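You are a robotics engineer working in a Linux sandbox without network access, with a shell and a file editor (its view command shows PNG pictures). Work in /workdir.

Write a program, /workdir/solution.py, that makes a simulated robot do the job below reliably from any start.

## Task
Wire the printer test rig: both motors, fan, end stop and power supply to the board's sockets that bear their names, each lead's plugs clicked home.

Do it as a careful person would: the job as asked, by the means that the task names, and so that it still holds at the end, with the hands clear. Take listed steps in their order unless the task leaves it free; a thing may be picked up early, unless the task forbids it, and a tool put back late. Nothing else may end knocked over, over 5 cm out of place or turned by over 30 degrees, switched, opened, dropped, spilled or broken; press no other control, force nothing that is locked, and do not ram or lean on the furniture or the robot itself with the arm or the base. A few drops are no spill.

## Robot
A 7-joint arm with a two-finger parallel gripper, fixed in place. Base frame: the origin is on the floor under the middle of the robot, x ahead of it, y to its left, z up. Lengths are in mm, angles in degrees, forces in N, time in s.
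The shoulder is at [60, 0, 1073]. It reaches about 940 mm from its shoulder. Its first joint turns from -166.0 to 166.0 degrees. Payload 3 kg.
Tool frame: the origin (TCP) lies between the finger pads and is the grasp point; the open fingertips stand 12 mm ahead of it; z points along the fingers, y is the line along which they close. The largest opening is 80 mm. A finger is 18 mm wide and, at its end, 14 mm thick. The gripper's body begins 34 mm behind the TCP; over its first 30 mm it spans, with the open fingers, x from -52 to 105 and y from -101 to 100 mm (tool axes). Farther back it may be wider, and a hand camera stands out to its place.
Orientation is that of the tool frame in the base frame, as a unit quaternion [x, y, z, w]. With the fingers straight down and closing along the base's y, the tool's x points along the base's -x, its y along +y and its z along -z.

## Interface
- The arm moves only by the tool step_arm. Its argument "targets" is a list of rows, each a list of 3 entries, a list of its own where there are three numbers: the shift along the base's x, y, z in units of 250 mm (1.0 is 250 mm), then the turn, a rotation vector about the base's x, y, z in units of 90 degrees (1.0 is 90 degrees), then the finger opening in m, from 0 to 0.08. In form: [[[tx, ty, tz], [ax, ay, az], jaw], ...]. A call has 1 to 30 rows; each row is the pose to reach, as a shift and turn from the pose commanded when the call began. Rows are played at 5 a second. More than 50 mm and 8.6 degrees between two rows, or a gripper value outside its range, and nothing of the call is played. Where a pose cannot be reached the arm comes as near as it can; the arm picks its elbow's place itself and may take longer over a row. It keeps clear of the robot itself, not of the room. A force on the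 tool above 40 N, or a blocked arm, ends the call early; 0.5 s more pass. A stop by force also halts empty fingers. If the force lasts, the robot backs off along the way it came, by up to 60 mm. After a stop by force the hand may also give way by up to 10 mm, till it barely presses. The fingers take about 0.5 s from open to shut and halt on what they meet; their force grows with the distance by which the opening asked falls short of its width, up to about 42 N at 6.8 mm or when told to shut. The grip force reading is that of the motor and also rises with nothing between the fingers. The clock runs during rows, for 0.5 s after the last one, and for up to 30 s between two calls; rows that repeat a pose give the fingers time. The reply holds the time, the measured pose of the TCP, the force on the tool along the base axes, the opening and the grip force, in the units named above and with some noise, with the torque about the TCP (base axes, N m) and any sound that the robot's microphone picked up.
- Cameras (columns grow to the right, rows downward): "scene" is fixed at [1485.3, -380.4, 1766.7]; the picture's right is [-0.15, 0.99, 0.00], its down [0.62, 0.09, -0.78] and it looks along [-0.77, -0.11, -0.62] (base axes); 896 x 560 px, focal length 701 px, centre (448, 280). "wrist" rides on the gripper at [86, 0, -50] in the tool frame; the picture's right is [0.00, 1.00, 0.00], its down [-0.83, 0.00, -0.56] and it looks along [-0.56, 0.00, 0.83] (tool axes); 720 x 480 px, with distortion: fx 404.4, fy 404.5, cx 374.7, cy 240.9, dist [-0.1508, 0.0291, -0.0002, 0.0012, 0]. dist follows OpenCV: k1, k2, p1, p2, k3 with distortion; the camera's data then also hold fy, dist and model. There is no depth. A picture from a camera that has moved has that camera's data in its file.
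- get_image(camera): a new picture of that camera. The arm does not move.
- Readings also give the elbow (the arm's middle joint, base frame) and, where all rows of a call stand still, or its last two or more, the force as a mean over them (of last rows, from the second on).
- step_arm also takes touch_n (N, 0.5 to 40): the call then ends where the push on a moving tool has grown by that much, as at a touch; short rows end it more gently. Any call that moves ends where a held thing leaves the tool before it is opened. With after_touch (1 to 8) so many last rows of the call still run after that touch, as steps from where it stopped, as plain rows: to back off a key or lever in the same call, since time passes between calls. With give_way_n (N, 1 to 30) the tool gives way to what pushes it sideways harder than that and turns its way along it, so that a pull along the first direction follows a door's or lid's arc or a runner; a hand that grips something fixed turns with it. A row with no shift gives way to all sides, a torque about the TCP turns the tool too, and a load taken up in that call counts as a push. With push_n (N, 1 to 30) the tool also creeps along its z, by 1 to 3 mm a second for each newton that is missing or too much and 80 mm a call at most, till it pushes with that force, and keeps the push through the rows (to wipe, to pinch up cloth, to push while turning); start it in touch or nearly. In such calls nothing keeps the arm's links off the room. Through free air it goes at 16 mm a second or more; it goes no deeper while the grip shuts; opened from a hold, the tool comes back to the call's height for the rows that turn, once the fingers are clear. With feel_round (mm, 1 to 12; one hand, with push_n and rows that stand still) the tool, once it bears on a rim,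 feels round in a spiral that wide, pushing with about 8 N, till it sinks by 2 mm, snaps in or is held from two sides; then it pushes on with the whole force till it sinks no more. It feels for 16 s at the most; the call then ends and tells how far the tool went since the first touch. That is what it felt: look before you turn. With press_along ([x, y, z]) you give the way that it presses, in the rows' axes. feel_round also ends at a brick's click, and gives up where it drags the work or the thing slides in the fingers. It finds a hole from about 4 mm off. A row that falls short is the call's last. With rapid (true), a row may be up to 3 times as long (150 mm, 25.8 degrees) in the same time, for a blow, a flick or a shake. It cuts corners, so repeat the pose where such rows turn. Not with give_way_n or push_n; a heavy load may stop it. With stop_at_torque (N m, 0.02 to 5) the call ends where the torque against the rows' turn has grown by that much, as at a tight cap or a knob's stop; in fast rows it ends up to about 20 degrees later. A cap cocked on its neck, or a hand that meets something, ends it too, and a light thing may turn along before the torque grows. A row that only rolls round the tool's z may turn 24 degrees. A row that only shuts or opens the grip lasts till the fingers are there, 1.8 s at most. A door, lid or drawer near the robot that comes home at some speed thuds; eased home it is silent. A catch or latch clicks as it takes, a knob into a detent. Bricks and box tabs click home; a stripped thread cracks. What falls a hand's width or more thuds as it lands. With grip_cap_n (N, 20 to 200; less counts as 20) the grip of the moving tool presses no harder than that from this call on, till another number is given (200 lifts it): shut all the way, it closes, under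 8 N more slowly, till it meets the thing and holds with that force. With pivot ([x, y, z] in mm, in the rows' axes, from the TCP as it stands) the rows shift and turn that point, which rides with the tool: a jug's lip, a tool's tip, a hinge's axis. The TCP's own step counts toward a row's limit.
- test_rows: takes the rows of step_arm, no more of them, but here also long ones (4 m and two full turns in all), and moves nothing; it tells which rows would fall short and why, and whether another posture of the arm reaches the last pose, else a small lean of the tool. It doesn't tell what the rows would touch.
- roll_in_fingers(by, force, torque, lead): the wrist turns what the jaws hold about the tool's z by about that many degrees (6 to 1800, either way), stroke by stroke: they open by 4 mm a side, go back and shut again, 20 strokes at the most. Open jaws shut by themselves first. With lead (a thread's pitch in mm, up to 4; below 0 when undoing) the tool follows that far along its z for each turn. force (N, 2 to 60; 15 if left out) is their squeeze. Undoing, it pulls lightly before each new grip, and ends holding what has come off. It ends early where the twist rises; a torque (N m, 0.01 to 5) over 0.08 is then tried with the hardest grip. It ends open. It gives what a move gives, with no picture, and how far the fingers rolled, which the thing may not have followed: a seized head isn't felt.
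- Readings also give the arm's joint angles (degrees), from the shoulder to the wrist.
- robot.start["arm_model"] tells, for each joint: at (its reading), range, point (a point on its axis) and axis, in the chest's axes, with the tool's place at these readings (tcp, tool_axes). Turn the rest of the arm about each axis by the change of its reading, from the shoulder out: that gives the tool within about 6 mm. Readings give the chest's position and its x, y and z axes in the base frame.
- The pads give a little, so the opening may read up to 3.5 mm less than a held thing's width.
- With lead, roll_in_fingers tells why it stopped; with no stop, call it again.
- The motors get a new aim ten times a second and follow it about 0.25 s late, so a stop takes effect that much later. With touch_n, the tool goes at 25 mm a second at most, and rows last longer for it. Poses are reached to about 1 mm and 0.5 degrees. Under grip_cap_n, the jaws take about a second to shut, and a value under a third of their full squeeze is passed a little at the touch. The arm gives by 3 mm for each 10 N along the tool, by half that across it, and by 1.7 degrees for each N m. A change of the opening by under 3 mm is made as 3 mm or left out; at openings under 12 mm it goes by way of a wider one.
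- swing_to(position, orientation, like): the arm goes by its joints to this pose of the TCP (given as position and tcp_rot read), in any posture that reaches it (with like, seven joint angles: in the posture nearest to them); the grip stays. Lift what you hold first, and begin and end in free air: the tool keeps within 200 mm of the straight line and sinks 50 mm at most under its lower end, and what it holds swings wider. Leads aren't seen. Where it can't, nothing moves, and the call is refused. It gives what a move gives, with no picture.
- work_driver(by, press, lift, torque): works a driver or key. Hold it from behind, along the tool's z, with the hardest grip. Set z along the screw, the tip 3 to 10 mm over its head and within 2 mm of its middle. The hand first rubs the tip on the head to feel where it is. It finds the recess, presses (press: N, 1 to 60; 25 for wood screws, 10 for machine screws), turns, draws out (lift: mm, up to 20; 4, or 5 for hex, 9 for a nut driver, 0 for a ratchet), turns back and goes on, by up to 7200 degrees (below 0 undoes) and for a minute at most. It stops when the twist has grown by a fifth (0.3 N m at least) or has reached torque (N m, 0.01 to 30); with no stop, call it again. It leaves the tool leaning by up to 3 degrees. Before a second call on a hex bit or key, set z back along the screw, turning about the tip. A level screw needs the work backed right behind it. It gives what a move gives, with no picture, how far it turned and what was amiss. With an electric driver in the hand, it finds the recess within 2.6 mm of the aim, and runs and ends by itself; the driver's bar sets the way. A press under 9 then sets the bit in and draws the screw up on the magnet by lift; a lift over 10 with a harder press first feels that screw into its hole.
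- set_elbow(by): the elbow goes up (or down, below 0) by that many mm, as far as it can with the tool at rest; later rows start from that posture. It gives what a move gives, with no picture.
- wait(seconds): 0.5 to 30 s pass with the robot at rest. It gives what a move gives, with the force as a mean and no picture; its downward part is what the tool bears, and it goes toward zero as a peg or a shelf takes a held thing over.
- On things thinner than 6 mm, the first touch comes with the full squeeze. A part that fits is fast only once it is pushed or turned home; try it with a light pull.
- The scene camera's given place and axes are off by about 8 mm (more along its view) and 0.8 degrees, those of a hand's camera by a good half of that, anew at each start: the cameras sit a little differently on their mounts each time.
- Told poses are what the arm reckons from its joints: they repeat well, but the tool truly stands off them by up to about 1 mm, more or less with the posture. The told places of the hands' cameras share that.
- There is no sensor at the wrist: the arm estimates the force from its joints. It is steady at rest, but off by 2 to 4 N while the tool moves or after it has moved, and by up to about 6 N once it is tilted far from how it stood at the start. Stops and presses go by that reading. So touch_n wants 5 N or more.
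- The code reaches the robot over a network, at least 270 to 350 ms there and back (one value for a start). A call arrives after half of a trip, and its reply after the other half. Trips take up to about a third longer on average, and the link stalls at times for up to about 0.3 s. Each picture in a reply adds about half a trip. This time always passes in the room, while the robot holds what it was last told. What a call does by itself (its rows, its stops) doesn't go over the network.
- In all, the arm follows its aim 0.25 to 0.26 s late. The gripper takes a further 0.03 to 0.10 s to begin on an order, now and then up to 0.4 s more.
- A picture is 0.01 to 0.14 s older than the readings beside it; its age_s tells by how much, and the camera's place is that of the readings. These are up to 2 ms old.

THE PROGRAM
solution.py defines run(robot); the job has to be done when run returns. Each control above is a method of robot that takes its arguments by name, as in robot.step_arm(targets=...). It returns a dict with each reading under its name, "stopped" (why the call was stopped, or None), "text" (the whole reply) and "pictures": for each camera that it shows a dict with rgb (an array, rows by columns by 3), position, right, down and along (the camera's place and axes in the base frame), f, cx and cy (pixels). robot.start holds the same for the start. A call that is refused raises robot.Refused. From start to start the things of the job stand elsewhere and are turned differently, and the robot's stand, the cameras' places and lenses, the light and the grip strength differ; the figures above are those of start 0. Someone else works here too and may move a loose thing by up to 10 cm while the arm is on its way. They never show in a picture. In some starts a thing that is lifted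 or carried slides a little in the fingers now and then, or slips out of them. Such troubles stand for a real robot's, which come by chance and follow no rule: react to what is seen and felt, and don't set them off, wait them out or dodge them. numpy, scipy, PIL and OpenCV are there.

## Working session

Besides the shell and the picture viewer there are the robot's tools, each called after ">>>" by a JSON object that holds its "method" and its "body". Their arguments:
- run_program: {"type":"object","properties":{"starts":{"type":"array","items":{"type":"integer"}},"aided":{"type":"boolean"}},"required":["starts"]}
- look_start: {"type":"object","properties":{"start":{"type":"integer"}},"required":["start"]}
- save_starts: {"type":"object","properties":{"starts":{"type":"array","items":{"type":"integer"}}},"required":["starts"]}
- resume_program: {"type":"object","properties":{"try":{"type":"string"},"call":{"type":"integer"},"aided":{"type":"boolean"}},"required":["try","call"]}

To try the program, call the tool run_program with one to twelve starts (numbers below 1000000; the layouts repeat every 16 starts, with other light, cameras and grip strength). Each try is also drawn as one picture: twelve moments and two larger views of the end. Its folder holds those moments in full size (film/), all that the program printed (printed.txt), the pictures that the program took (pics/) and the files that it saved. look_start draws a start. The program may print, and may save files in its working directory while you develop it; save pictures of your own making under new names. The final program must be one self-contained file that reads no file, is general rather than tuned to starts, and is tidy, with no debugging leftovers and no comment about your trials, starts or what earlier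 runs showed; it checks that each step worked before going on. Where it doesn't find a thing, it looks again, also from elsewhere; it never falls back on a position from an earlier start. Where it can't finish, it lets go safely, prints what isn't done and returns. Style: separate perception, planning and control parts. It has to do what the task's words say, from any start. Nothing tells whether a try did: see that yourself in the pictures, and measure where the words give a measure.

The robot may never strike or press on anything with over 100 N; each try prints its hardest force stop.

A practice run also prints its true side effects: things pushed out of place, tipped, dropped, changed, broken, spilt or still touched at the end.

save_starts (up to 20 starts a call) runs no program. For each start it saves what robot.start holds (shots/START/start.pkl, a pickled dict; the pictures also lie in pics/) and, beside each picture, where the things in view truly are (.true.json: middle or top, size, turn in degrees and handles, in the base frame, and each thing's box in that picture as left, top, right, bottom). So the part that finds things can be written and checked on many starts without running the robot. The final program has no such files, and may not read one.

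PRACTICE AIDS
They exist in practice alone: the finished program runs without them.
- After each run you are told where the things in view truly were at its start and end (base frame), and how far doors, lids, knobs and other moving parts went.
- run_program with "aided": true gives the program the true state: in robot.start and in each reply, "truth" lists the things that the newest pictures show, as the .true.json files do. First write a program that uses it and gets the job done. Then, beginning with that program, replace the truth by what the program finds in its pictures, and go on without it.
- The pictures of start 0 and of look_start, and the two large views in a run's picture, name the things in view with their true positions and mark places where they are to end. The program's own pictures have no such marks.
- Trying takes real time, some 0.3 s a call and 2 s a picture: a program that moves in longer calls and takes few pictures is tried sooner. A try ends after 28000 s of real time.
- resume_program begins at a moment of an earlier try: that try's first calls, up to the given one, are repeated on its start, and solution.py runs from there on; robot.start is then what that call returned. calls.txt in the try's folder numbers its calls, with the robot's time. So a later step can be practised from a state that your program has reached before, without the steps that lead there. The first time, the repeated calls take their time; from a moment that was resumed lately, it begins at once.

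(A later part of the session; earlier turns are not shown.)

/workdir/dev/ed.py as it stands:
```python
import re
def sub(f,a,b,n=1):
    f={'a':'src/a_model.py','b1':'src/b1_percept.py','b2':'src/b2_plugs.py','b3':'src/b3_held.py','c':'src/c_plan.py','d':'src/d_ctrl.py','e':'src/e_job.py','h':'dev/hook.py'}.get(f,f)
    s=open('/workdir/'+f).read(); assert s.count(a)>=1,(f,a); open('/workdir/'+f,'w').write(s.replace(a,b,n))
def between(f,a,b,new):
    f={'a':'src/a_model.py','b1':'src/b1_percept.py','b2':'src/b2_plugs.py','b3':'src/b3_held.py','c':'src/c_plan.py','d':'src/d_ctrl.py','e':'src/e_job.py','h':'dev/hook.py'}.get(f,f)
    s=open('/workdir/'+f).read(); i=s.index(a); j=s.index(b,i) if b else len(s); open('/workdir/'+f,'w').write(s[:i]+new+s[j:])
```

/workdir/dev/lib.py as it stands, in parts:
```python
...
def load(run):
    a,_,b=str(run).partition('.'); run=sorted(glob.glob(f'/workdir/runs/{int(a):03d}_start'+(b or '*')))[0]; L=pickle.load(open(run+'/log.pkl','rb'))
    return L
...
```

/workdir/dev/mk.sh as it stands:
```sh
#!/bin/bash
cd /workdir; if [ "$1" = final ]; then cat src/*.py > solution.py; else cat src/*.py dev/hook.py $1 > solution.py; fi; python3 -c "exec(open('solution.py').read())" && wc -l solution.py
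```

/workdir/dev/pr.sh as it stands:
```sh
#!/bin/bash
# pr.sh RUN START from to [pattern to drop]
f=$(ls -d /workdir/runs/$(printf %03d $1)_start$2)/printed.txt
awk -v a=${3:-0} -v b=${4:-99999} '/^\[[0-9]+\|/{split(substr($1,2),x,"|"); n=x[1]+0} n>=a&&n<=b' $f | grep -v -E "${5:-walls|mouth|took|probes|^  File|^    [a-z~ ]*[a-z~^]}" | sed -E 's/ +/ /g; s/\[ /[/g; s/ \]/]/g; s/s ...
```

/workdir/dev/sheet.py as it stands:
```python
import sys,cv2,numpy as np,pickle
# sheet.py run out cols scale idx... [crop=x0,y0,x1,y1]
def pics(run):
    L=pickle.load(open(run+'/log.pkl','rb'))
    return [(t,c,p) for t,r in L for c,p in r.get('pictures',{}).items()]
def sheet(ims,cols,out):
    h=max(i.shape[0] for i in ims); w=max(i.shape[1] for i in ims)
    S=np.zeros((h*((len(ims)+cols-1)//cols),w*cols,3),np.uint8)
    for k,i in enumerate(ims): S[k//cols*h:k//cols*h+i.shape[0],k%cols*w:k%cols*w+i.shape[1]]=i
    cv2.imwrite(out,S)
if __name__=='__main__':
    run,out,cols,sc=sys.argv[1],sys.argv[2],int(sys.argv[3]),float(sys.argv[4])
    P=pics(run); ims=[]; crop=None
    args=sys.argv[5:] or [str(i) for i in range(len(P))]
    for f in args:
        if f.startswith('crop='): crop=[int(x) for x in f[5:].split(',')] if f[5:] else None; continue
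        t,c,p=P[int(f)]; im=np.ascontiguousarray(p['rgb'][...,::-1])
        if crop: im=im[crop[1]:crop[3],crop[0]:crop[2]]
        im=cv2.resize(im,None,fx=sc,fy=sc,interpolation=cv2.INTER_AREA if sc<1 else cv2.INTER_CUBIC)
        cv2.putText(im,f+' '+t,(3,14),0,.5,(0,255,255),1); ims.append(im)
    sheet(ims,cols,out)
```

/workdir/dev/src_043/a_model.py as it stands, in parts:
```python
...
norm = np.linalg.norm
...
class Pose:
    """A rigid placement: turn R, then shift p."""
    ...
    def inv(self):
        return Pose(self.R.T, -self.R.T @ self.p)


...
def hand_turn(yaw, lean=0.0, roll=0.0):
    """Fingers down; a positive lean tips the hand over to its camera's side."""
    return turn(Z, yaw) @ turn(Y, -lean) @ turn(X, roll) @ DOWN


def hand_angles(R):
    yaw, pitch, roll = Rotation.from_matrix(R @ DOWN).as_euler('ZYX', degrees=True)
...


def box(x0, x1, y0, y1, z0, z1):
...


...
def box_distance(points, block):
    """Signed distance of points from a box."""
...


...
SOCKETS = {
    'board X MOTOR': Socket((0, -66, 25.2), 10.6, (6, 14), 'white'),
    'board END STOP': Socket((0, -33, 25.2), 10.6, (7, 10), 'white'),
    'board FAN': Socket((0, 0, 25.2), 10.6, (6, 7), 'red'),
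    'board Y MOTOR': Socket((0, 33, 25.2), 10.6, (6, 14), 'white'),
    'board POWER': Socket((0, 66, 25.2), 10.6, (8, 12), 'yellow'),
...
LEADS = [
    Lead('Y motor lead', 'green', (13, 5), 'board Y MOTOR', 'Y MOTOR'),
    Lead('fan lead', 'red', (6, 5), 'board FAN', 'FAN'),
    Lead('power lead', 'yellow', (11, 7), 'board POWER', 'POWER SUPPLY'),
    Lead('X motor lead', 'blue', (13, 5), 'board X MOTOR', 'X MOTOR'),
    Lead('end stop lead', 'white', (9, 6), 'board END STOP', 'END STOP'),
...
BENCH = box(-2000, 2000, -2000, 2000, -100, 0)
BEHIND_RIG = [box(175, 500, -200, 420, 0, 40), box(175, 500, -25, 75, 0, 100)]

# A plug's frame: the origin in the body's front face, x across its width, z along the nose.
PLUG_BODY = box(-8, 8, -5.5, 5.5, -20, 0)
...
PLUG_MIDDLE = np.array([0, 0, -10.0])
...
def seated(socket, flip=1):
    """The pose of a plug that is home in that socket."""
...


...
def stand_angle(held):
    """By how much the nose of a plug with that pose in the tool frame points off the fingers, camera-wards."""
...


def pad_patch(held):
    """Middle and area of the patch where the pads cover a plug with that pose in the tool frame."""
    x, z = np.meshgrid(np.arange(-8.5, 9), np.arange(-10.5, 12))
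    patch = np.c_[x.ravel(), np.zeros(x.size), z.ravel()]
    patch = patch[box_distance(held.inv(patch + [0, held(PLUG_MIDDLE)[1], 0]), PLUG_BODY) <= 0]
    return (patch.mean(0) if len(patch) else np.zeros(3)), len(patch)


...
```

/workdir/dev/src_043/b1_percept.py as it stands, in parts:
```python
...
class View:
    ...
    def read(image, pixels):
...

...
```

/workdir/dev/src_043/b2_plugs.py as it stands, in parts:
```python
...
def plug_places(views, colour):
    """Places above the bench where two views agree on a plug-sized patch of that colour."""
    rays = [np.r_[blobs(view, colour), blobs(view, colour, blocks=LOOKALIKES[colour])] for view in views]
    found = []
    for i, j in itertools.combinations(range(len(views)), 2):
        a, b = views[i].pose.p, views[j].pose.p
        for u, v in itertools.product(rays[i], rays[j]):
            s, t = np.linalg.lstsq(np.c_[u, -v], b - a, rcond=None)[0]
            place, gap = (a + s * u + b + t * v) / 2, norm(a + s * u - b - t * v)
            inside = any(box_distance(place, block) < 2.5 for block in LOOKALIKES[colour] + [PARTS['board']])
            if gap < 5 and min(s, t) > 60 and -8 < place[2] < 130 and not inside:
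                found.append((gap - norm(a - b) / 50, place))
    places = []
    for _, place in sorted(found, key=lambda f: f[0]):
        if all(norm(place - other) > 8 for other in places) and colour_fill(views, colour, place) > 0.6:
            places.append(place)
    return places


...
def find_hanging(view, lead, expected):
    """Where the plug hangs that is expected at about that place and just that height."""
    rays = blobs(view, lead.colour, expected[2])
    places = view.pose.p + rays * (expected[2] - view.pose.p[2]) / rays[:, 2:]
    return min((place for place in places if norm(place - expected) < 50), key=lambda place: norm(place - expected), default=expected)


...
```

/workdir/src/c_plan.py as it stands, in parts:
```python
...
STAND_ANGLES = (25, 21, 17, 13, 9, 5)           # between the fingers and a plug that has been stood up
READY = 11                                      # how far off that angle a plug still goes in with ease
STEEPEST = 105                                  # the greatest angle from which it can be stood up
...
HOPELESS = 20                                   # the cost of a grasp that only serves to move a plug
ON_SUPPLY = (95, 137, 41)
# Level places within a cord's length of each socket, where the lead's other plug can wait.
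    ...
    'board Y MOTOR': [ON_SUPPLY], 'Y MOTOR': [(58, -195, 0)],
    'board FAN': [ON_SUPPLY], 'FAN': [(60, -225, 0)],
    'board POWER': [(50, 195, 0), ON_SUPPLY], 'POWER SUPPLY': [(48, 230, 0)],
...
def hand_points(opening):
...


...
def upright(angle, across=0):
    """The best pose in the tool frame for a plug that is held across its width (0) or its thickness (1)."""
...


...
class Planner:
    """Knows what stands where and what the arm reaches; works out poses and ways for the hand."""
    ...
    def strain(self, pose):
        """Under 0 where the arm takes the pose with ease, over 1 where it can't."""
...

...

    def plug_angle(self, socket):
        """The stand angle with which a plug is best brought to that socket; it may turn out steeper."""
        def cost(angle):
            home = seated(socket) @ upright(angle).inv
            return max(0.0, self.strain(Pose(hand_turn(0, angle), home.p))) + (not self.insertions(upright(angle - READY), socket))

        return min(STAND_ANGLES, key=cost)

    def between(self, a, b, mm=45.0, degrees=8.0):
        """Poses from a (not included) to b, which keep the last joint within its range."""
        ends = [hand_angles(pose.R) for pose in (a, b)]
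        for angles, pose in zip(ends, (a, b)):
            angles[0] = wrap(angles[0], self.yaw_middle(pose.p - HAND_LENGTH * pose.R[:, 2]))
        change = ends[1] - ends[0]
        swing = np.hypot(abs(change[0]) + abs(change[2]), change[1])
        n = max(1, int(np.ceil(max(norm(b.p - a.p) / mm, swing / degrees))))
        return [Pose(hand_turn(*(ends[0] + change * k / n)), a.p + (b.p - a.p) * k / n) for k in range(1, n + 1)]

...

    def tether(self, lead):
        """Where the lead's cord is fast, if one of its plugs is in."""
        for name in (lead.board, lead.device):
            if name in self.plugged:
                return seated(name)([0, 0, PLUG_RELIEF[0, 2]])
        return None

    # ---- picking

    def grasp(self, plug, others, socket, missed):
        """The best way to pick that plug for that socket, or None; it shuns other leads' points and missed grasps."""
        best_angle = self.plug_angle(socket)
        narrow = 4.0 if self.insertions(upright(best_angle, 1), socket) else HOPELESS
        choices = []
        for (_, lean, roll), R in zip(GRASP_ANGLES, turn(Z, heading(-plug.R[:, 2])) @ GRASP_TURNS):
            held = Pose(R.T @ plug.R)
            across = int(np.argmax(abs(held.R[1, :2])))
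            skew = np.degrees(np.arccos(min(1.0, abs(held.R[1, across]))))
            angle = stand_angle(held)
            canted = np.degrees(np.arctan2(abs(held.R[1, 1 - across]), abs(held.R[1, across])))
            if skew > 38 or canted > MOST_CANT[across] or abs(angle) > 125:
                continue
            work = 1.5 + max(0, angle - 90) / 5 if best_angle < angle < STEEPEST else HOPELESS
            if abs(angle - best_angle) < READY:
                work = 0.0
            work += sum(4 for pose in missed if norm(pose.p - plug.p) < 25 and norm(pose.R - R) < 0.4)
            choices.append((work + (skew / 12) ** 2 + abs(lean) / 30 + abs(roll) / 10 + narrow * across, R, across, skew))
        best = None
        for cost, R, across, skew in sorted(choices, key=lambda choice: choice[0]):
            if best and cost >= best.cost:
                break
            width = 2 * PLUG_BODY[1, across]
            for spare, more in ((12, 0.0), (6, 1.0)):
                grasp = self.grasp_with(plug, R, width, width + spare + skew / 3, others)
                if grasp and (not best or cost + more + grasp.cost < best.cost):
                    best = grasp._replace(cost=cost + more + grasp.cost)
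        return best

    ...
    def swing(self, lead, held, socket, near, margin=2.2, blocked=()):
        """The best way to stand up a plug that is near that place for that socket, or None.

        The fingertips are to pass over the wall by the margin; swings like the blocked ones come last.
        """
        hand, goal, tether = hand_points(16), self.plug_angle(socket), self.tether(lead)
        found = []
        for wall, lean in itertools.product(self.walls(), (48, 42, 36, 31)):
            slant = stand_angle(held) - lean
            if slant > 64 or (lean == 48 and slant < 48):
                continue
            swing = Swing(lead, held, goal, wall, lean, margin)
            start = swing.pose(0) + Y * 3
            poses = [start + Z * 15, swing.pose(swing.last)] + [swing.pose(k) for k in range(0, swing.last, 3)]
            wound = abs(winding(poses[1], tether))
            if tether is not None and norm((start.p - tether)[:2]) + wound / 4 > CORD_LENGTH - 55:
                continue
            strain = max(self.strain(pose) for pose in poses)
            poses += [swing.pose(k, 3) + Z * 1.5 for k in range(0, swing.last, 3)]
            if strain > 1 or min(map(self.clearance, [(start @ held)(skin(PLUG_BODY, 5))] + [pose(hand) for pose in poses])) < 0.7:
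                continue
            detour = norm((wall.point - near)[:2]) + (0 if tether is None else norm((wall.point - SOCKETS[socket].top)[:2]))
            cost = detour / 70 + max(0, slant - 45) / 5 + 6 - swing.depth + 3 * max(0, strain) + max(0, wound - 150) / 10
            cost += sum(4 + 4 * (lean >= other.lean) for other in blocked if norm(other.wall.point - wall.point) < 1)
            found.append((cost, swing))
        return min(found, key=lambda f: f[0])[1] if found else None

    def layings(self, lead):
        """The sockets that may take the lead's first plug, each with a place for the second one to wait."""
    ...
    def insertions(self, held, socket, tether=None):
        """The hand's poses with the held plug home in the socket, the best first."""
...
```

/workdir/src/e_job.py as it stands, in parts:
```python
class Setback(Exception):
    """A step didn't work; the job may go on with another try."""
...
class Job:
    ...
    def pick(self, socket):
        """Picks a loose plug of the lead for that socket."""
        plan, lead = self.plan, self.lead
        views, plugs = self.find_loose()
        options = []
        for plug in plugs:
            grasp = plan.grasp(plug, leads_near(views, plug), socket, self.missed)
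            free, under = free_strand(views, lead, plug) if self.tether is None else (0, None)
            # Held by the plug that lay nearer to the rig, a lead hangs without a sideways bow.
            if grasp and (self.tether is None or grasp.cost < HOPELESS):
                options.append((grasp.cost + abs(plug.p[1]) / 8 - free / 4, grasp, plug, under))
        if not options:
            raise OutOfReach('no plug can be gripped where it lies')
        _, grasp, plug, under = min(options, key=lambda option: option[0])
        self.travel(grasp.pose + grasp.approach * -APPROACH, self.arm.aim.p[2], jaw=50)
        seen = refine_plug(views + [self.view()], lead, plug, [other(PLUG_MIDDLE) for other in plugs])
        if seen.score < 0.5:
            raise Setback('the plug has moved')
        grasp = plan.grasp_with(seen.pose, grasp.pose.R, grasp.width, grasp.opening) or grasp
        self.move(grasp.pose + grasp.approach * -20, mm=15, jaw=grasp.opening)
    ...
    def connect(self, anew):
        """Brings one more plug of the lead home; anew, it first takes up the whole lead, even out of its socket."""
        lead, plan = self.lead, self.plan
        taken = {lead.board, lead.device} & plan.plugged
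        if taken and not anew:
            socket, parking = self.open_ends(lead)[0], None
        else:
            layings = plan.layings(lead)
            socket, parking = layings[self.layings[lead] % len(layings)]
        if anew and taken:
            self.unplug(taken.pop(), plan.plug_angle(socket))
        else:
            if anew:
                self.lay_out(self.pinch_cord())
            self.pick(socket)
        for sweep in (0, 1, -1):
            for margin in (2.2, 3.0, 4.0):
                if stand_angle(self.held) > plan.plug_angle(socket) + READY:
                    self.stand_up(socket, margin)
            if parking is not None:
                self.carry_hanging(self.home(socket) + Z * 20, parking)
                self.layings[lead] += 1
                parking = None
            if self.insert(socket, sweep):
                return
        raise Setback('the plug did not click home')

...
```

```bash
cd /workdir; dev/pr.sh 48 64 0 270; echo; dev/pr.sh 47 48 100 260 | head -70
```

```text
[0|0] find_rig green 
 rig [501.3 -365.8 880.7] -45.18 mount [2.3 5.3 17.3] [-0.14, 0.06, 0.24] [0.9700000286102295, 1.0099999904632568, 1.0199999809265
[10|15] pick green board Y MOTOR
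 #7 plug [-14.7 358.3 5.3] dir 146 dip -1 roll 1 sc 0.95 err [1. 0.5 0.7] 1
 #7 plug [-40.7 317.7 5.7] dir 146 dip -1 roll 4 sc 0.95 err [0.3 1. 1.1] 1
 grasp [-34.2 -0. 0.] [-12.2 356.6 13.] open 28 w 16.0 cost 1.8 others 538
 crossing 170 [52.3 259.7 2.5]
 grasp [-33.8 -0. 0.] [-38.2 316.1 13.] open 29 w 16.0 cost 1.9 others 326
 crossing 83 [39.4 262.7 2.5]
 #9 held [2.6 6.8] 91 sc 0.56 w 15 exp [2.9 7.6] 90 true [1.9 7.5] [91, 89]
[24|42] stand_up green board Y MOTOR
 wall ([83.0, -28.0, 60.0], 42, 5.1, 20)
 #10 hanging [11. 8.4 0.]
 swing 0/6/8/34 0/8/13/34 0/11/16/34 1/12/19/21 4/12/18/22 10/8/13/19 14/6/10/20 18/4/7/19 20/4/7/19
 #11 held [-5.6 10.5] 26 sc 0.62@26 0.30@91 w 15 exp [-3.2 8.] 15 true [-5.1 10.2] [25, 17]
 #12 hanging [19.1 -15.3 0.]
[43|84] insert green board Y MOTOR
 #13 held [-5.3 10.7] 29 sc 0.81 w 15 exp [-5.6 10.5] 26 true [-5.7 11.4] [29, 23]
 push 6.4/7 6.1/10 5.6/13 3.5/12 1.3/7 0.3/8 True grip 33.7
[58|108] pick green Y MOTOR
 #16 plug [105.4 119.7 46.9] dir 95 dip -2 roll 7 sc 0.93 err [-0.8 -0.2 1.4] 178
 grasp [-85.1 -0. 0.] [105.7 116.7 54.] open 30 w 16.0 cost 2.2 others 199
 #18 held [2. 5.9] 91 sc 0.62 w 15 exp [2.7 6.8] 90 true [1.6 7.1] [89, 91]
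[71|129] stand_up green Y MOTOR
 wall ([83.0, -28.0, 60.0], 42, 4.1, 18)
 swing 1/5/8/34 1/8/12/34 1/11/16/34 1/13/19/22 3/14/20/21 9/9/15/20 12/9/13/19 17/6/8/20 18/5/8/19
 #19 held [-4.2 9.8] 27 sc 0.70@27 0.30@91 w 15 exp [-2.9 6.5] 19 true [-3.6 10.] [22, 28]
[86|155] insert green Y MOTOR
 #20 held [-4.4 10.] 27 sc 0.42@27 0.55@27 0.50@27 0.30@90 w 15 exp [-4.2 9.8] 27 true [-4.4 11.2] [26, 28]
 push 6.6/6 6.1/9 6.0/13 4.1/12 0.6/9 0.5/10 True grip 33.4
[102|189] pick red board FAN
 #23 plug [22. 196.1 7.5] dir -164 dip -1 roll 90 sc 0.93 err [0.3 0.6 -0.1] 26
 #23 plug [16.1 238.1 10.8] dir 170 dip 16 roll 90 sc 0.93 err [-0.1 0.4 1.1] 85
 grasp [15.7 -0. -8.] [24.4 198.5 18.8] open 26 w 11.0 cost 23.0 others 255
 grasp [-9.9 -0. 0.] [18.9 237.6 19.] open 23 w 11.0 cost 21.5 others 593
 #25 held [3. 9.6] 92 sc 0.65 w 10 exp [2.9 10.9] 91 true [2.6 10.6] [90, 90]
[115|212] stand_up red board FAN
 wall ([56.0, 164.0, 41.0], 42, 6.0, 20)
 swing 2/4/6/34 2/8/13/34 2/11/18/35 7/8/14/19 11/6/9/19 15/4/7/20 18/4/6/19 20/4/5/20
 #26 held [-6.8 12.4] 23 sc 0.57@23 0.47@102 w 10 exp [-5.6 9.6] 15 true [-5.8 12.] [21, 21]
fan lead: the plug can not go in as it is held
[128|234] put_down red 
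 #27 hanging [0. 0. 0.]
[138|258] pick red board FAN
 #30 plug [24.8 264. 8.5] dir -150 dip 3 roll 80 sc 0.93 err [2.2 1.4 -0.1] 161
 #30 plug [83.8 324.7 5.2] dir 31 dip -2 roll 1 sc 0.91 err [-0.2 0.5 0.6] 2
 grasp [29.8 -20. 8.] [31.2 266. 18.4] open 18 w 11.0 cost 24.1 others 472
 grasp [-149. -0. 0.] [81.2 323.2 13.] open 28 w 16.0 cost 1.9 others 206
 #32 held [3.7 6.3] 92 sc 0.65 w 15 exp [3.6 7.3] 90 true [3.1 7.9] [91, 89]
[152|283] stand_up red board FAN
 wall ([56.0, 164.0, 41.0], 42, 5.9, 20)
 swing 2/4/8/34 2/7/13/34 2/10/18/34 6/9/16/19 10/7/12/20 13/5/9/20 16/4/7/19 19/3/6/19 20/3/6/19
 #33 held [-4.1 9.1] 26 sc 0.79@26 0.51@51 w 15 exp [-2.2 8.] 15 true [-2.9 8.7] [25, 17]
 #34 hanging [0. 0. 0.]
[168|318] insert red board FAN
 #35 held [-4.1 9.1] 26 sc 0.79 w 15 exp [-4.1 9.1] 26 true [-4.6 10.] [27, 25]
 push 5.8/6 4.8/9 4.1/11 3.4/14 0.4/9 0.4/11 True grip 33.8
[183|343] pick red FAN
 #38 plug [20.9 -2.3 35.6] dir -24 dip 36 roll 44 sc 0.72 err [-1.9 2.6 2.7] 104
 grasp [175.5 -0. 16.] [18.9 0.4 43.4] open 30 w 11.0 cost 10.3 others 158
 #40 held [3.2 13.6] 44 sc 0.41 w 10 exp [3. 8.4] 49 true [3.2 15.2] [-18, 10]
[197|373] stand_up red FAN
 wall ([63.0, -94.0, 24.0], 34, 6.0, 7)
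 [199] [63. -89.2 66.4] F [1.2 -0.9 1.1] w 10.1 34.2 pop
 swing 1/6/8/34 3/7/11/34 5/7/11/35 6/8/13/34 6/8/12/34 7/8/12/34
 #41 held [-1.2 14.9] 23 sc 0.65@23 0.62@29 w 10 exp [-0.7 14.1] 19 true [-0.3 14.6] [25, 25]
[208|392] insert red FAN
 #42 held [-0.2 14.4] 29 sc 0.51 w 10 exp [-1.2 14.9] 23 true [-0.1 14.5] [23, 23]
 push 6.5/10 6.5/14 6.5/14 6.8/15 5.6/13 6.7/15 4.7/15 4.9/17 5.6/19 3.7/17 5.9/21 1.8/16 False grip 33.5
 #43 held [-2.7 14.5] 27 sc 0.52 w 10 exp [-0.2 14.4] 29 true [-2.2 14.] [41, 41]
[227|430] insert red FAN
 #44 held [-2.9 14.7] 26 sc 0.57 w 10 exp [-2.7 14.5] 27 true [-2.5 13.6] [26, 27]
 push 5.2/7 5.2/12 5.1/14 5.4/14 4.3/14 5.2/16 3.1/13 3.3/17 2.9/17 2.1/21 2.4/17 0.8/18 False grip 34.0
 #45 held [-3.6 11.9] 0 sc 0.52 w 10 exp [-2.9 14.7] 26 true [-3.6 11.7] [38, 38]
[247|472] insert red FAN
 #46 held [-4.1 12.2] 0 sc 0.65 w 10 exp [-3.6 11.9] 0 true [-2.9 13.2] [0, 0]
 push 5.8/7 5.6/10 4.2/12 3.6/12 0.7/12 0.7/10 True grip 33.9
[263|503] check red 
[263|503] shed red 
 [264] [8.9 -320.2 80.2] F [0.5 -0.9 0.8] w 30.1 0.0 pop, thud, thud
 state Y MOTOR empty
Y motor lead: it has come out of Y MOTOR
 state board Y MOTOR empty
Y motor lead: it has come out of board Y MOTOR

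[103|200] pick red board FAN
 #23 plug [18. 239. 11.] dir 169 dip 17 roll 90 sc 0.93 err [-0.7 -0.4 -0.6] 83
 #23 plug [20. 195. 7.4] dir -165 dip -2 roll 89 sc 0.93 err [-0.6 -0. -1.] 25
 grasp [-11. -0. 0.] [20.8 238.5 19.] open 23 w 11.0 cost 21.5 others 471
 grasp [15.2 -10. -8.] [24.3 197.7 17.8] open 19 w 11.0 cost 24.0 others 135
 #25 held [4.1 8.7] 82 sc 0.58 w 10 exp [3.4 11.] 81 true [2.9 8.1] [84, 80]
[116|222] stand_up red board FAN
 wall ([56.0, 164.0, 41.0], 42, 6.0, 17)
 swing 1/5/11/30 2/7/13/30 5/7/12/30 10/4/8/30 13/4/7/30 16/3/6/30 17/3/5/30
 #26 held [-2.1 9.6] -16 sc 0.71@-16 0.59@99 w 10 exp [-3.1 9.7] 15 true [-4.7 12.4] [21, 21]
 #27 hanging [0. 0. 0.]
[130|252] insert red board FAN
 #28 held [-1.4 10.5] 23 sc 0.30@-16 0.48@23 0.47@30 0.44@102 w 10 exp [-2.1 9.6] -16 true [-4.6 12.7] [-16, -15]
[132|254] insert red board FAN
fan lead: the plug can not go in as it is held
[133|257] put_down red 
 #29 hanging [-11.1 32.9 0.]
 [138] [23.6 260.3 26.7] F [0.1 -0.8 2.8] w 10.0 30.1 STOP6 the force on the tool cha
[143|283] pick red FAN
 #32 plug [32.1 258. 8.5] dir -165 dip 3 roll 57 sc 0.94 err [0.6 -0. -0.9] 177
 #32 plug [82.2 262.1 5.9] dir -18 dip 0 roll 6 sc 0.77 err [-2.3 0.3 -0.5] 4
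 grasp [45.2 -0. 8.] [35.8 257.9 16.8] open 29 w 11.0 cost 18.9 others 705
 grasp [162.4 -0. 0.] [79.4 263. 13.] open 30 w 16.0 cost 1.8 others 470
 #34 held [6.6 6.7] 89 sc 0.74 w 15 exp [3.1 7.4] 88 true [6.4 7.] [88, 92]
[156|307] stand_up red FAN
 wall ([56.0, 164.0, 41.0], 42, 6.0, 18)
 swing 2/4/7/30 4/5/10/30 6/6/12/30 10/5/8/30 13/4/7/30 16/4/6/30 18/3/6/30
 #35 held [-1.3 9.8] 25 sc 0.86@25 0.55@52 w 15 exp [0.4 9.6] 19 true [-1.6 9.1] [28, 22]
 #36 hanging [0. 0. 0.]
[170|341] insert red FAN
 #37 held [0.7 8.7] 25 sc 0.66 w 15 exp [-1.3 9.8] 25 true [-2.9 9.7] [28, 22]
 push 5.7/6 4.8/10 4.0/11 3.5/11 2.7/11 0.6/13 0.6/13 True grip 30.0
[186|368] pick red board FAN
 #40 none; truth [array([65.8, -103.2, 34.9]), array([92.3, -105.4, 31.7])]
 #43 plug [85.4 -107.2 36.3] dir -114 dip -22 roll 19 sc 0.67 err [-6.9 -1.8 4.6] 104
 grasp [35.9 -10. 24.] [90.6 -107.4 45.3] open 37 w 16.0 cost 30.1 others 339
fan lead: no plug can be gripped where it lies
[202|400] unplug red FAN
 [207] [59.4 -104. 66.8] F [1.8 -0.1 0.6] w 15.4 29.6 pop
 #44 held [-0.2 7.6] 20 sc 0.52 w 15 exp [-1.2 9.2] 17 true [-4.5 8.6] [23, 11]
 #45 hanging [0. 0. 0.]
[211|425] insert red board FAN
 #46 held [-3.6 9.7] 25 sc 0.71 w 15 exp [-0.2 7.6] 20 true [-4.1 9.4] [22, 18]
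 push 5.9/8 5.9/13 5.9/16 6.0/16 5.9/14 2.9/9 2.3/10 -1.4/11 -1.4/11 True grip 29.6
[229|458] pick red FAN
 [234] [35.8 211.8 207.3] F [1.3 -0.6 1.] w 79.9 0.0 pop
 #49 none; truth [array([-2.9, 93.3, 20.5]), array([12.6, 185.5, 10.3])]
 #52 plug [-2.7 93. 20.] dir -176 dip 16 roll 11 sc 0.92 err [0.2 -0.3 -0.5] 149
 grasp None
fan lead: no plug can be gripped where it lies
[245|490] check red 
[245|490] shed red 
 state board FAN empty
fan lead: it has come out of board FAN
```

```bash
cd /workdir/dev; cat lib.py | head -30; cat > t50.py <<'E'
from lib import *
import glob
for d in sorted(glob.glob('/workdir/runs/04[0378]_start*')):
    L=pickle.load(open(d+'/log.pkl','rb'))
    txt=open(d+'/printed.txt').read()
    for m in re.finditer(r'#(\d+) hanging \[0\. 0\. 0\.\]',txt):
        i=int(m.group(1)); e=L[i]; F=Pose(*e['frame']); T=Pose(*e['tool'])
        nxt=[x for x in L[:i][::-1] if 'held' in x][0]['held'][0]
        o=[(F.inv(np.array(t['centre']))-T.p).round().astype(int).tolist() for t in e['truth'] or [] if t['name']==nxt+' plug']
        print(d[-11:],i,nxt,e['step'],T.p.round(),hand_angles(T.R).round(),o)
E
python3 t50.py
```

```text
import sys,os,glob,json,pickle,time
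sys.path.insert(0,'/workdir/dev')
DBG={}
for _f in sorted(glob.glob('/workdir/src/*.py')): exec(compile(open(_f).read(),_f,'exec'))
from sheet import sheet,pics
np.set_printoptions(precision=2,suppress=True,linewidth=200)
def bgr(v): return np.ascontiguousarray(np.clip(v.rgb,0,255).astype(np.uint8)[...,::-1])
def overlay(v,lead,pose,half=30,size=200,txt=''):
    m=PlugModel(lead); c=v.project(pose(PLUG_MIDDLE)); h=half*v.scale(pose(PLUG_MIDDLE)); k=size/(2*h)
    M=np.array([[k,0,size/2-k*c[0]],[0,k,size/2-k*c[1]]]); im=cv2.warpAffine(bgr(v),M,(size,size),flags=cv2.INTER_CUBIC)
    for b in (PLUG_BODY,nose_box(lead)):
        q=v.project(pose(corners(b)))@M[:,:2].T+M[:,2]
        for i in range(8):
            for j in (1,2,4):
                if not i&j: cv2.line(im,tuple(np.int32(q[i]*16)),tuple(np.int32(q[i|j]*16)),(255,255,0),1,cv2.LINE_AA,4)
    cv2.putText(im,txt,(2,12),0,.4,(0,255,255)); return im
def load(run):
    a,_,b=str(run).partition('.'); run=sorted(glob.glob(f'/workdir/runs/{int(a):03d}_start'+(b or '*')))[0]; L=pickle.load(open(run+'/log.pkl','rb'))
    return L
def vw(e):
    p=dict(e['pic']); p['rgb']=cv2.imdecode(p['rgb'],1)
    if e['cam']=='scene': return View(p,Pose(*e['frame']))
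    v=View(p,Pose(*e['frame']),Pose(*e['mount']),e['gains']); v.add_hand(Pose(*e['tool']),e['width']); return v
LEAD={l.colour:l for l in LEADS}
043_start32 29 red put_down red  [109. 299. 305.] [18. 16.  3.] [[11, 54, -194], [9, 3, -12]]
043_start32 36 red None [ 62. 147. 305.] [-0. -0.  0.] [[4, 0, -10], [28, 2, -22]]
043_start32 54 red None [  26. -234.  304.] [-0.  0.  0.] [[0, -1, -10], [22, 12, -16]]
043_start32 69 red None [ 61. 147. 383.] [-1.  4.  1.] [[0, 0, -12], [24, 6, -14]]
047_start33 63 yellow None [ 62. 147. 304.] [-1.  8.  2.] [[-1, 0, -6], [2, -42, -185]]
047_start48 27 red None [ 95. 114. 305.] [90.  0.  0.] [[-49, 41, -200], [0, 5, -13]]
047_start48 36 red None [  27. -235.  385.] [ 0. -0. -0.] [[2, 0, -10], [25, 4, -20]]
047_start48 45 red None [ 62. 147. 385.] [1. 4. 1.] [[4, 0, -9], [29, 2, -18]]
048_start61 42 red None [  27. -235.  385.] [-0.  0. -0.] [[53, -10, -148], [2, 0, -10]]
048_start64 27 red put_down red  [108. 300. 305.] [18. 16.  3.] [[16, 57, -193], [9, 3, -12]]
048_start64 34 red None [ 62. 147. 305.] [-0. -0.  0.] [[3, -1, -11], [27, 2, -23]]
048_start64 157 green None [  24. -205.  385.] [ 0.  0. -0.] [[2, 0, -9], [-19, 26, -178]]
```

```bash
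cd /workdir/dev; cat > t51.py <<'E'
from lib import *
import glob
seen={}
for d in sorted(glob.glob('/workdir/runs/04[78]_start*')):
    s=int(d.split('start')[-1])%16
    if s in seen: continue
    L=pickle.load(open(d+'/log.pkl','rb')); F=Pose(*L[-1]['frame'])
    st=pickle.load(open(f'/workdir/shots/{s}/start.pkl','rb'))
    seen[s]=F.inv(np.add(st['chest position'],st['arm_model']['point'][1]))
pickle.dump(seen,open('/workdir/dev/shoulders.pkl','wb'))
for s in sorted(seen)[:16:3]:
    P=Planner(seen[s]); print('layout',s,seen[s].round())
    for lead in LEADS:
        row=[]
        for sock,other in ((lead.board,lead.device),(lead.device,lead.board)):
            a=P.plug_angle(sock)
            row.append(f"{sock:15s} best {a:2d} wide "+''.join(str(len(P.insertions(upright(k,0),sock))) for k in range(-5,41,5))+' narrow '+''.join(str(len(P.insertions(upright(k,1),sock))) for k in range(-5,41,5)))
        print('  ',' | '.join(row),[(n[:7]) for n,_ in P.layings(lead)])
        P.plugged|={lead.board,lead.device}
E
python3 t51.py
```

```text
layout 0 [-569.  -53.  193.]
   board Y MOTOR   best 17 wide 2222222110 narrow 2222111111 | Y MOTOR         best 21 wide 2222211111 narrow 2222211111 ['board Y', 'Y MOTOR']
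   board FAN       best 17 wide 2222222221 narrow 2221100000 | FAN             best 21 wide 0001111110 narrow 2222221111 ['board F', 'FAN']
   board POWER     best 17 wide 2222222110 narrow 2222111110 | POWER SUPPLY    best 21 wide 2222222221 narrow 2221111110 ['board P', 'board P']
   board X MOTOR   best 17 wide 2222222110 narrow 1011111111 | X MOTOR         best 25 wide 2222211111 narrow 2222200000 ['board X', 'board X', 'X MOTOR']
   board END STOP  best 17 wide 2222222110 narrow 0000000000 | END STOP        best 17 wide 2222222220 narrow 2222221111 ['board E', 'board E']
layout 3 [-602.  104.  194.]
   board Y MOTOR   best 17 wide 2222222110 narrow 2222222111 | Y MOTOR         best 25 wide 2222211111 narrow 2222211111 ['board Y', 'Y MOTOR']
   board FAN       best 17 wide 2222222221 narrow 2221110000 | FAN             best 25 wide 0001111110 narrow 2222221111 ['board F', 'FAN']
   board POWER     best 17 wide 2222222110 narrow 2222221110 | POWER SUPPLY    best 21 wide 2222222222 narrow 2222221110 ['board P', 'board P']
   board X MOTOR   best 21 wide 2222222110 narrow 1011111111 | X MOTOR         best 25 wide 2222211111 narrow 2222210000 ['board X', 'board X', 'X MOTOR']
   board END STOP  best 17 wide 2222222110 narrow 0000000000 | END STOP        best 21 wide 2222222220 narrow 2222221111 ['board E', 'board E']
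layout 6 [-552.  106.  194.]
   board Y MOTOR   best 17 wide 2222222110 narrow 2222221111 | Y MOTOR         best 25 wide 2222211111 narrow 2222211111 ['board Y', 'Y MOTOR']
   board FAN       best 17 wide 2222222221 narrow 2221110000 | FAN             best 21 wide 0001111110 narrow 2222221111 ['board F', 'FAN']
   board POWER     best 13 wide 2222222110 narrow 2222221110 | POWER SUPPLY    best 17 wide 2222222221 narrow 2222211110 ['board P', 'board P']
   board X MOTOR   best 17 wide 2222222100 narrow 1011111111 | X MOTOR         best 21 wide 2222211111 narrow 2222210000 ['board X', 'board X', 'X MOTOR']
   board END STOP  best 17 wide 2222222100 narrow 0000000000 | END STOP        best 21 wide 1222222210 narrow 2222221111 ['board E', 'board E']
layout 9 [-502.  104.  194.]
   board Y MOTOR   best 13 wide 2222222100 narrow 2222221111 | Y MOTOR         best 21 wide 2222211110 narrow 2222211111 ['board Y', 'Y MOTOR']
   board FAN       best 13 wide 2222222211 narrow 2221110000 | FAN             best 21 wide 0001111100 narrow 2222221111 ['board F', 'FAN']
   board POWER     best 13 wide 2222222100 narrow 2222221110 | POWER SUPPLY    best 17 wide 2222222221 narrow 2222211110 ['board P', 'board P']
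   board X MOTOR   best 17 wide 2222222100 narrow 1011111111 | X MOTOR         best 21 wide 2222211110 narrow 2222210000 ['board X', 'board X', 'X MOTOR']
   board END STOP  best 13 wide 2222222100 narrow 0000000000 | END STOP        best 17 wide 1122222210 narrow 2222221111 ['board E', 'board E']
layout 12 [-504.  -95.  194.]
   board Y MOTOR   best 13 wide 2222222100 narrow 2221111111 | Y MOTOR         best 21 wide 2222211110 narrow 2222211111 ['board Y', 'Y MOTOR']
   board FAN       best 13 wide 2222222211 narrow 2221000000 | FAN             best 21 wide 0001111110 narrow 2222221111 ['board F', 'FAN']
   board POWER     best 17 wide 2222222100 narrow 2211111110 | POWER SUPPLY    best 21 wide 2222222211 narrow 2211111110 ['board P', 'board P']
   board X MOTOR   best 13 wide 2222222100 narrow 1011111111 | X MOTOR         best 21 wide 2222211110 narrow 2222100000 ['board X', 'board X', 'X MOTOR']
   board END STOP  best 13 wide 2222222100 narrow 0000000000 | END STOP        best 13 wide 2222222210 narrow 2222211111 ['board E', 'board E']
layout 15 [-552.    4.  193.]
   board Y MOTOR   best 13 wide 2222222110 narrow 2222211111 | Y MOTOR         best 21 wide 2222211111 narrow 2222211111 ['board Y', 'Y MOTOR']
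   board FAN       best 13 wide 2222222221 narrow 2221100000 | FAN             best 21 wide 0001111110 narrow 2222221111 ['board F', 'FAN']
   board POWER     best 17 wide 2222222110 narrow 2222111110 | POWER SUPPLY    best 21 wide 2222222221 narrow 2222111110 ['board P', 'board P']
   board X MOTOR   best 17 wide 2222222110 narrow 1011111111 | X MOTOR         best 21 wide 2222211111 narrow 2222210000 ['board X', 'board X', 'X MOTOR']
   board END STOP  best 13 wide 2222222110 narrow 0000000000 | END STOP        best 17 wide 2222222210 narrow 2222221111 ['board E', 'board E']
```

```bash
cd /workdir/dev; python3 t41.py 'board FAN' 'board Y MOTOR' | cut -c1-110
```

```text
board Y MOTOR [(95, 137, 41)] 43 median [ 92. 138.  47.] std [20. 27. 11.]
board FAN [(95, 137, 41)] 45 median [ 86. 108.  47.] std [25. 45. 24.]
board POWER [(50, 195, 0), (95, 137, 41)] 42 median [ 30.  190.5  20. ] std [13. 16.  7.]
board X MOTOR [(78, -225, 0), (15, -225, 0)] 43 median [  56. -199.    8.] std [13. 13.  2.]
board END STOP [(58, -210, 0), (0, -205, 0)] 39 median [  49. -194.    8.] std [14. 18.  4.]
FAN [(60, -225, 0)] 13 median [  67. -222.    9.] std [12. 44.  8.]
X MOTOR [(95, 137, 41)] 2 median [ 98.  123.5  49.5] std [4. 6. 0.]
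Y MOTOR [(58, -195, 0)] 4 median [  82.5 -172.5   12. ] std [14. 11.  3.]
board FAN
   040.15 [23, 31, -187] [88, 105, 48] [87, 106, 48]
   040.16 [29, 33, -192] [91, 106, 48] [91, 109, 48]
   040.21 [35, 31, -194] [90, 115, 47] [90, 116, 47]
   040.22 [51, -2, -201] [76, 116, 47] [76, 116, 47]
   040.23 [38, 26, -197] [88, 108, 47] [88, 109, 47]
   040.24 [41, 30, -196] [86, 113, 48] [86, 113, 48]
   040.26 [63, 4, -197] [40, 126, 48] [40, 126, 48]
   040.3 [35, 30, -194] [86, 113, 48] [86, 115, 48]
   043.17 [29, 28, -189] [79, 91, 22] [79, 91, 22]
   043.18 [48, 5, -202] [79, 121, 46] [79, 121, 47]
   043.19 [28, 33, -192] [90, 108, 47] [90, 108, 47]
   043.20 [35, 28, -194] [88, 106, 47] [88, 106, 47]
   043.25 [37, 30, -194] [86, 106, 48] [86, 107, 48]
   043.27 [25, 31, -190] [91, 102, 48] [91, 102, 48]
   043.28 [36, 29, -193] [86, 107, 48] [86, 108, 49]
   043.29 [36, -20, -190] [46, 60, 21] [46, 60, 21]
   043.30 [27, 31, -190] [86, 92, 47] [86, 92, 47]
   043.32 [28, 2, -22] 0 [23, -4, 31]
   043.32 None 0 [-17, -19, 23]
   047.33 [43, 24, -197] [75, 91, 47] [75, 91, 47]
   047.36 [30, 32, -191] [89, 118, 47] [89, 120, 47]
   047.37 [22, 33, -187] [89, 106, 47] [89, 106, 48]
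   047.38 [52, 1, -199] [68, 113, 49] [68, 113, 48]
   047.41 [37, 30, -193] [87, 95, 49] [87, 96, 49]
   047.43 [21, 32, -187] [90, 104, 48] [90, 104, 48]
   047.45 [40, -16, -195] [66, 113, 48] [66, 113, 48]
   047.46 [24, 29, -188] [92, 111, 48] [92, 112, 49]
   047.47 [34, 30, -192] [88, 126, 47] [88, 127, 47]
   047.48 [-49, 41, -200] [21, 77, 25] [85, 262, 6]
   047.48 None 0 [20, 18, 184]
   048.49 [37, -17, -186] [48, 28, 20] [48, 28, 21]
   048.49 [21, -22, -196] [44, 87, 20] [43, 87, 19]
   048.50 [49, 4, -199] [84, 120, 49] [84, 120, 49]
   048.51 [35, 30, -193] [89, 106, 48] [87, 113, 48]
   048.54 [50, 1, -198] [73, 114, 46] [73, 114, 45]
   048.55 [40, 27, -198] [88, 117, 47] [88, 117, 47]
   048.56 [28, 30, -188] [83, 100, 48] [79, 112, 47]
   048.57 [31, 30, -193] [90, 107, 48] [90, 107, 48]
   048.58 [56, 11, -198] [61, 90, 22] [61, 90, 22]
   048.60 [21, 32, -190] [85, 108, 50] [113, 110, 47]
   048.61 [39, 28, -203] [90, 131, 46] [90, 131, 46]
   048.61 [45, -15, -154] [58, 3, 19] [58, 2, 19]
   048.61 [30, -8, -164] [68, 85, 18] [68, 85, 17]
   048.62 [27, 30, -187] [82, 102, 48] [81, 103, 48]
   048.64 [27, 2, -23] 0 [23, -5, 32]
board Y MOTOR
   040.15 [65, -14, -204] [66, 181, 29] [65, 182, 30]
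   040.16 [49, -1, -209] [98, 136, 48] [98, 136, 48]
   040.21 [50, -2, -207] [91, 140, 47] [92, 140, 47]
   040.22 [47, -9, -207] [93, 137, 46] [93, 137, 46]
   040.23 [47, -10, -213] [97, 136, 46] [97, 136, 46]
   040.24 [48, -9, -208] [91, 141, 48] [91, 141, 48]
   040.26 [66, -6, -205] [62, 182, 28] [60, 184, 30]
   040.3 [51, -16, -205] [99, 121, 47] [99, 121, 47]
   043.17 [20, 17, -198] [100, 125, 47] [100, 125, 47]
   043.18 [48, -11, -206] [88, 142, 46] [89, 142, 46]
   043.19 [44, -20, -206] [104, 129, 46] [104, 128, 47]
   043.20 [61, -12, -205] [74, 181, 30] [74, 181, 29]
   043.25 [58, -16, -206] [78, 182, 30] [77, 182, 31]
   043.27 [50, -11, -209] [92, 136, 47] [92, 136, 47]
   043.28 [51, -17, -208] [80, 181, 29] [80, 182, 30]
   043.29 [50, -13, -211] [93, 139, 47] [93, 140, 47]
   043.30 [31, 11, -199] [88, 130, 48] [88, 130, 47]
   043.32 [53, 11, -211] [108, 122, 46] [109, 122, 46]
   047.33 [56, 17, -198] [41, 118, 47] [41, 119, 47]
   047.36 [69, -6, -208] [79, 181, 29] [80, 182, 30]
   047.37 [45, -11, -205] [85, 146, 47] [85, 146, 47]
   047.38 [68, -10, -201] [47, 182, 30] [47, 182, 30]
   047.41 [49, -2, -205] [95, 139, 48] [95, 140, 48]
   047.43 [46, -9, -208] [92, 145, 47] [92, 145, 47]
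   047.45 [63, -1, -201] [82, 120, 48] [82, 120, 48]
   047.46 [27, 5, -205] [142, 123, 11] [142, 123, 11]
   047.47 [51, -2, -205] [94, 139, 47] [94, 140, 47]
   047.48 [52, -21, -214] [111, 125, 46] [111, 125, 46]
   048.49 [48, -4, -206] [93, 137, 47] [93, 138, 47]
   048.50 [54, -17, -204] [99, 121, 47] [99, 121, 47]
   048.51 [51, -14, -200] [96, 123, 47] [96, 123, 47]
   048.54 [64, -14, -207] [65, 182, 26] [65, 182, 26]
   048.55 [61, -13, -202] [57, 181, 30] [55, 180, 31]
   048.56 [25, 33, -201] [135, 104, 17] [138, 104, 15]
   048.57 [43, -1, -207] [91, 144, 47] [91, 144, 47]
   048.58 [49, -10, -207] [90, 143, 48] [91, 143, 48]
   048.60 [51, -11, -204] [81, 139, 48] [81, 140, 48]
   048.61 [49, -14, -209] [92, 141, 46] [92, 141, 46]
   048.62 [51, -7, -210] [98, 135, 47] [99, 136, 47]
   048.64 [54, -16, -210] [106, 119, 45] [106, 119, 45]
   048.64 [12, -28, -148] [66, 72, 17] [63, 73, 17]
   048.64 [34, -24, -148] [58, 56, 18] [57, 59, 18]
   048.64 [32, -7, -183] [79, 118, 57] [79, 118, 57]
```

```bash
cd /workdir/dev; rm -rf src_048; cp -r ../src src_048; python3 - <<'E'
from ed import *
# work area
sub('a',"BEHIND_RIG = [box(175, 500, -200, 420, 0, 40), box(175, 500, -25, 75, 0, 100)]\n",
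"BEHIND_RIG = [box(175, 500, -200, 420, 0, 40), box(175, 500, -25, 75, 0, 100)]\nWORK_AREA = [box(-200, 190, -750, 550, -8, 130), box(-200, 270, -750, -200, -8, 130)]\n")
sub('b2',"if gap < 5 and min(s, t) > 60 and -8 < place[2] < 130 and not inside:","if gap < 5 and min(s, t) > 60 and not inside and any(box_distance(place, block) < 0 for block in WORK_AREA):")
sub('b2',"norm(place - expected) < 50), key","norm(place - expected) < 65), key")
# across
sub('a','''def pad_patch(held):''','''def held_across(held):
    """Whether the pads hold a plug with that pose in the tool frame across its width (0) or its thickness (1)."""
    return int(np.argmax(abs(held.R[1, :2])))


def pad_patch(held):''')
between('c','    def plug_angle(self, socket):','    def between(self','''    def plug_angle(self, socket, across=0):
        """The stand angle with which a plug that is so held is best brought to that socket; it may turn out steeper."""
        def cost(angle):
            home = seated(socket) @ upright(angle).inv
            return max(0.0, self.strain(Pose(hand_turn(0, angle), home.p))) + (not self.insertions(upright(angle - READY), socket))

        best = min(STAND_ANGLES, key=cost)
        if across:
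            return min(STAND_ANGLES[STAND_ANGLES.index(best):], key=lambda angle: not self.insertions(upright(angle + 8, 1), socket))
        return best

    def takes(self, socket, across):
        """Whether there is room for the hand at that socket with a plug that is so held."""
        return bool(self.insertions(upright(self.plug_angle(socket, across) + 3, across), socket))

    def stands(self, held, socket):
        """Whether the held plug needs no more standing up for that socket."""
        over = stand_angle(held) - self.plug_angle(socket, held_across(held))
        return over < 4 or (over <= READY and bool(self.insertions(held, socket)))

''')
sub('c','''        best_angle = self.plug_angle(socket)
        narrow = 4.0 if self.insertions(upright(best_angle, 1), socket) else HOPELESS
''','''        goals = [self.plug_angle(socket, across) for across in (0, 1)]
        narrow = 4.0 if self.takes(socket, 1) else HOPELESS
''')
sub('c',"            across = int(np.argmax(abs(held.R[1, :2])))\n            skew","            across = held_across(held)\n            skew")
sub('c',"if best_angle < angle < STEEPEST else","if goals[across] < angle < STEEPEST else")
sub('c',"if abs(angle - best_angle) < READY:","if abs(angle - goals[across]) < READY:")
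sub('c',"        across = int(np.argmax(abs(held.R[1, :2])))\n        axis","        across = held_across(held)\n        axis")
sub('c',"hand_points(16), self.plug_angle(socket), self.tether(lead)","hand_points(16), self.plug_angle(socket, held_across(held)), self.tether(lead)")
sub('e','''            self.pick(socket)
        for sweep in (0, 1, -1):
            for margin in (2.2, 3.0, 4.0):
                if stand_angle(self.held) > plan.plug_angle(socket) + READY:
''','''            self.pick(socket)
        if not plan.takes(socket, held_across(self.held)):
            raise Setback('the plug can not go in as it is held')
        for sweep in (0, 1, -1):
            for margin in (2.2, 3.0, 4.0):
                if not plan.stands(self.held, socket):
''')
# chord rule
sub('c','''    # ---- picking
''','''    def under_cord(self, place):
        """Whether the cord of a wired lead may run over that place, where a finger would hook it."""
        ends = [(SOCKETS[lead.board].top, SOCKETS[lead.device].top) for lead in LEADS if {lead.board, lead.device} <= self.plugged]
        return any(norm((np.linspace(a, b, 12) - place)[:, :2], axis=1).min() < 45 for a, b in ends)

    # ---- picking
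''')
sub('e','''            # Held by the plug that lay nearer to the rig, a lead hangs without a sideways bow.
            if grasp and (self.tether is None or grasp.cost < HOPELESS):
                options.append((grasp.cost + abs(plug.p[1]) / 8 - free / 4, grasp, plug, under))
''','''            risk = HOPELESS if plan.under_cord(plug(PLUG_MIDDLE)) and self.layings[lead] < 4 else 0
            # Held by the plug that lay nearer to the rig, a lead hangs without a sideways bow.
            if grasp and (self.tether is None or grasp.cost + risk < HOPELESS):
                options.append((grasp.cost + risk + abs(plug.p[1]) / 8 - free / 4, grasp, plug, under))
''')
sub('c',"'board FAN': [ON_SUPPLY],","'board FAN': [(72, 144, 41)],")
sub('c',"ON_SUPPLY = (95, 137, 41)","ON_SUPPLY = (92, 137, 41)")
E
grep -n "argmax(abs(held" ../src/*; grep -n "plug_angle" ../src/*
cat > t52.py <<'E'
from lib import *
seen=pickle.load(open('shoulders.pkl','rb'))
for s in sorted(seen)[:16:4]:
    P=Planner(seen[s]); row=[]
    for lead in LEADS:
        for sock in (lead.board,lead.device):
            h=upright(90,1)+[4,0,-1.5]
            sw=P.swing(lead,h,sock,np.array([0,200,0.]))
            row.append(f"{sock} {P.plug_angle(sock)}/{P.plug_angle(sock,1)}/{int(P.takes(sock,1))}/{sw and round(sw.depth,1)}")
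        P.plugged|={lead.board,lead.device}
    print(s,' | '.join(row))
E
python3 t52.py
```

```text
../src/a_model.py:184:    return int(np.argmax(abs(held.R[1, :2])))
../src/c_plan.py:168:    def plug_angle(self, socket, across=0):
../src/c_plan.py:181:        return bool(self.insertions(upright(self.plug_angle(socket, across) + 3, across), socket))
../src/c_plan.py:185:        over = stand_angle(held) - self.plug_angle(socket, held_across(held))
../src/c_plan.py:228:        goals = [self.plug_angle(socket, across) for across in (0, 1)]
../src/c_plan.py:336:        hand, goal, tether = hand_points(16), self.plug_angle(socket, held_across(held)), self.tether(lead)
../src/e_job.py:302:        holds = [(home, upright(angle)) for angle in (*angles, plan.plug_angle(socket))
../src/e_job.py:494:            self.unplug(taken.pop(), plan.plug_angle(socket))
0 board Y MOTOR 17/17/1/5.1 | Y MOTOR 21/21/1/5.1 | board FAN 17/5/1/4.8 | FAN 21/21/1/4.8 | board POWER 17/17/1/4.9 | POWER SUPPLY 21/21/1/4.9 | board X MOTOR 17/17/1/3.3 | X MOTOR 25/9/1/3.3 | board END STOP 17/17/0/4.8 | END STOP 17/17/1/4.8
4 board Y MOTOR 13/13/1/5.2 | Y MOTOR 17/17/1/5.1 | board FAN 13/5/1/4.8 | FAN 21/21/1/4.8 | board POWER 13/13/1/4.9 | POWER SUPPLY 17/17/1/4.9 | board X MOTOR 13/13/1/3.3 | X MOTOR 17/9/1/3.3 | board END STOP 13/13/0/4.8 | END STOP 13/13/1/4.8
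8 board Y MOTOR 13/13/1/5.2 | Y MOTOR 21/21/1/5.1 | board FAN 13/13/1/4.8 | FAN 21/21/1/4.8 | board POWER 13/13/1/4.9 | POWER SUPPLY 17/17/1/4.9 | board X MOTOR 17/17/1/3.3 | X MOTOR 21/13/1/3.3 | board END STOP 13/13/0/4.8 | END STOP 17/17/1/4.8
12 board Y MOTOR 13/13/1/5.2 | Y MOTOR 21/21/1/5.1 | board FAN 13/13/0/4.8 | FAN 21/21/1/4.8 | board POWER 17/17/1/4.9 | POWER SUPPLY 21/21/1/4.9 | board X MOTOR 13/13/1/3.3 | X MOTOR 21/9/1/3.3 | board END STOP 13/13/0/4.8 | END STOP 13/13/1/4.8
```

```bash
cd /workdir/dev; python3 - <<'E'
from ed import *
sub('c','''        best = min(STAND_ANGLES, key=cost)
        if across:
            return min(STAND_ANGLES[STAND_ANGLES.index(best):], key=lambda angle: not self.insertions(upright(angle + 8, 1), socket))
        return best
''','''        def cramped(angle):
            return sum(not self.insertions(upright(angle + more, 1), socket) for more in (3, 8))

        best = min(STAND_ANGLES, key=cost)
        return min(STAND_ANGLES[STAND_ANGLES.index(best):], key=cramped) if across else best
''')
E
python3 t52.py | cut -c1-200; cd ..; dev/mk.sh
```

```text
0 board Y MOTOR 17/17/1/5.1 | Y MOTOR 21/21/1/5.1 | board FAN 17/5/1/4.8 | FAN 21/21/1/4.8 | board POWER 17/17/1/4.9 | POWER SUPPLY 21/21/1/4.9 | board X MOTOR 17/17/1/3.3 | X MOTOR 25/9/1/3.3 | board
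4 board Y MOTOR 13/13/1/5.2 | Y MOTOR 17/17/1/5.1 | board FAN 13/5/1/4.8 | FAN 21/21/1/4.8 | board POWER 13/13/1/4.9 | POWER SUPPLY 17/17/1/4.9 | board X MOTOR 13/13/1/3.3 | X MOTOR 17/9/1/3.3 | board
8 board Y MOTOR 13/13/1/5.2 | Y MOTOR 21/21/1/5.1 | board FAN 13/13/1/4.8 | FAN 21/21/1/4.8 | board POWER 13/13/1/4.9 | POWER SUPPLY 17/17/1/4.9 | board X MOTOR 17/17/1/3.3 | X MOTOR 21/13/1/3.3 | boa
12 board Y MOTOR 13/13/1/5.2 | Y MOTOR 21/21/1/5.1 | board FAN 13/5/1/4.8 | FAN 21/21/1/4.8 | board POWER 17/17/1/4.9 | POWER SUPPLY 21/21/1/4.9 | board X MOTOR 13/13/1/3.3 | X MOTOR 21/9/1/3.3 | boar
2011 solution.py
```

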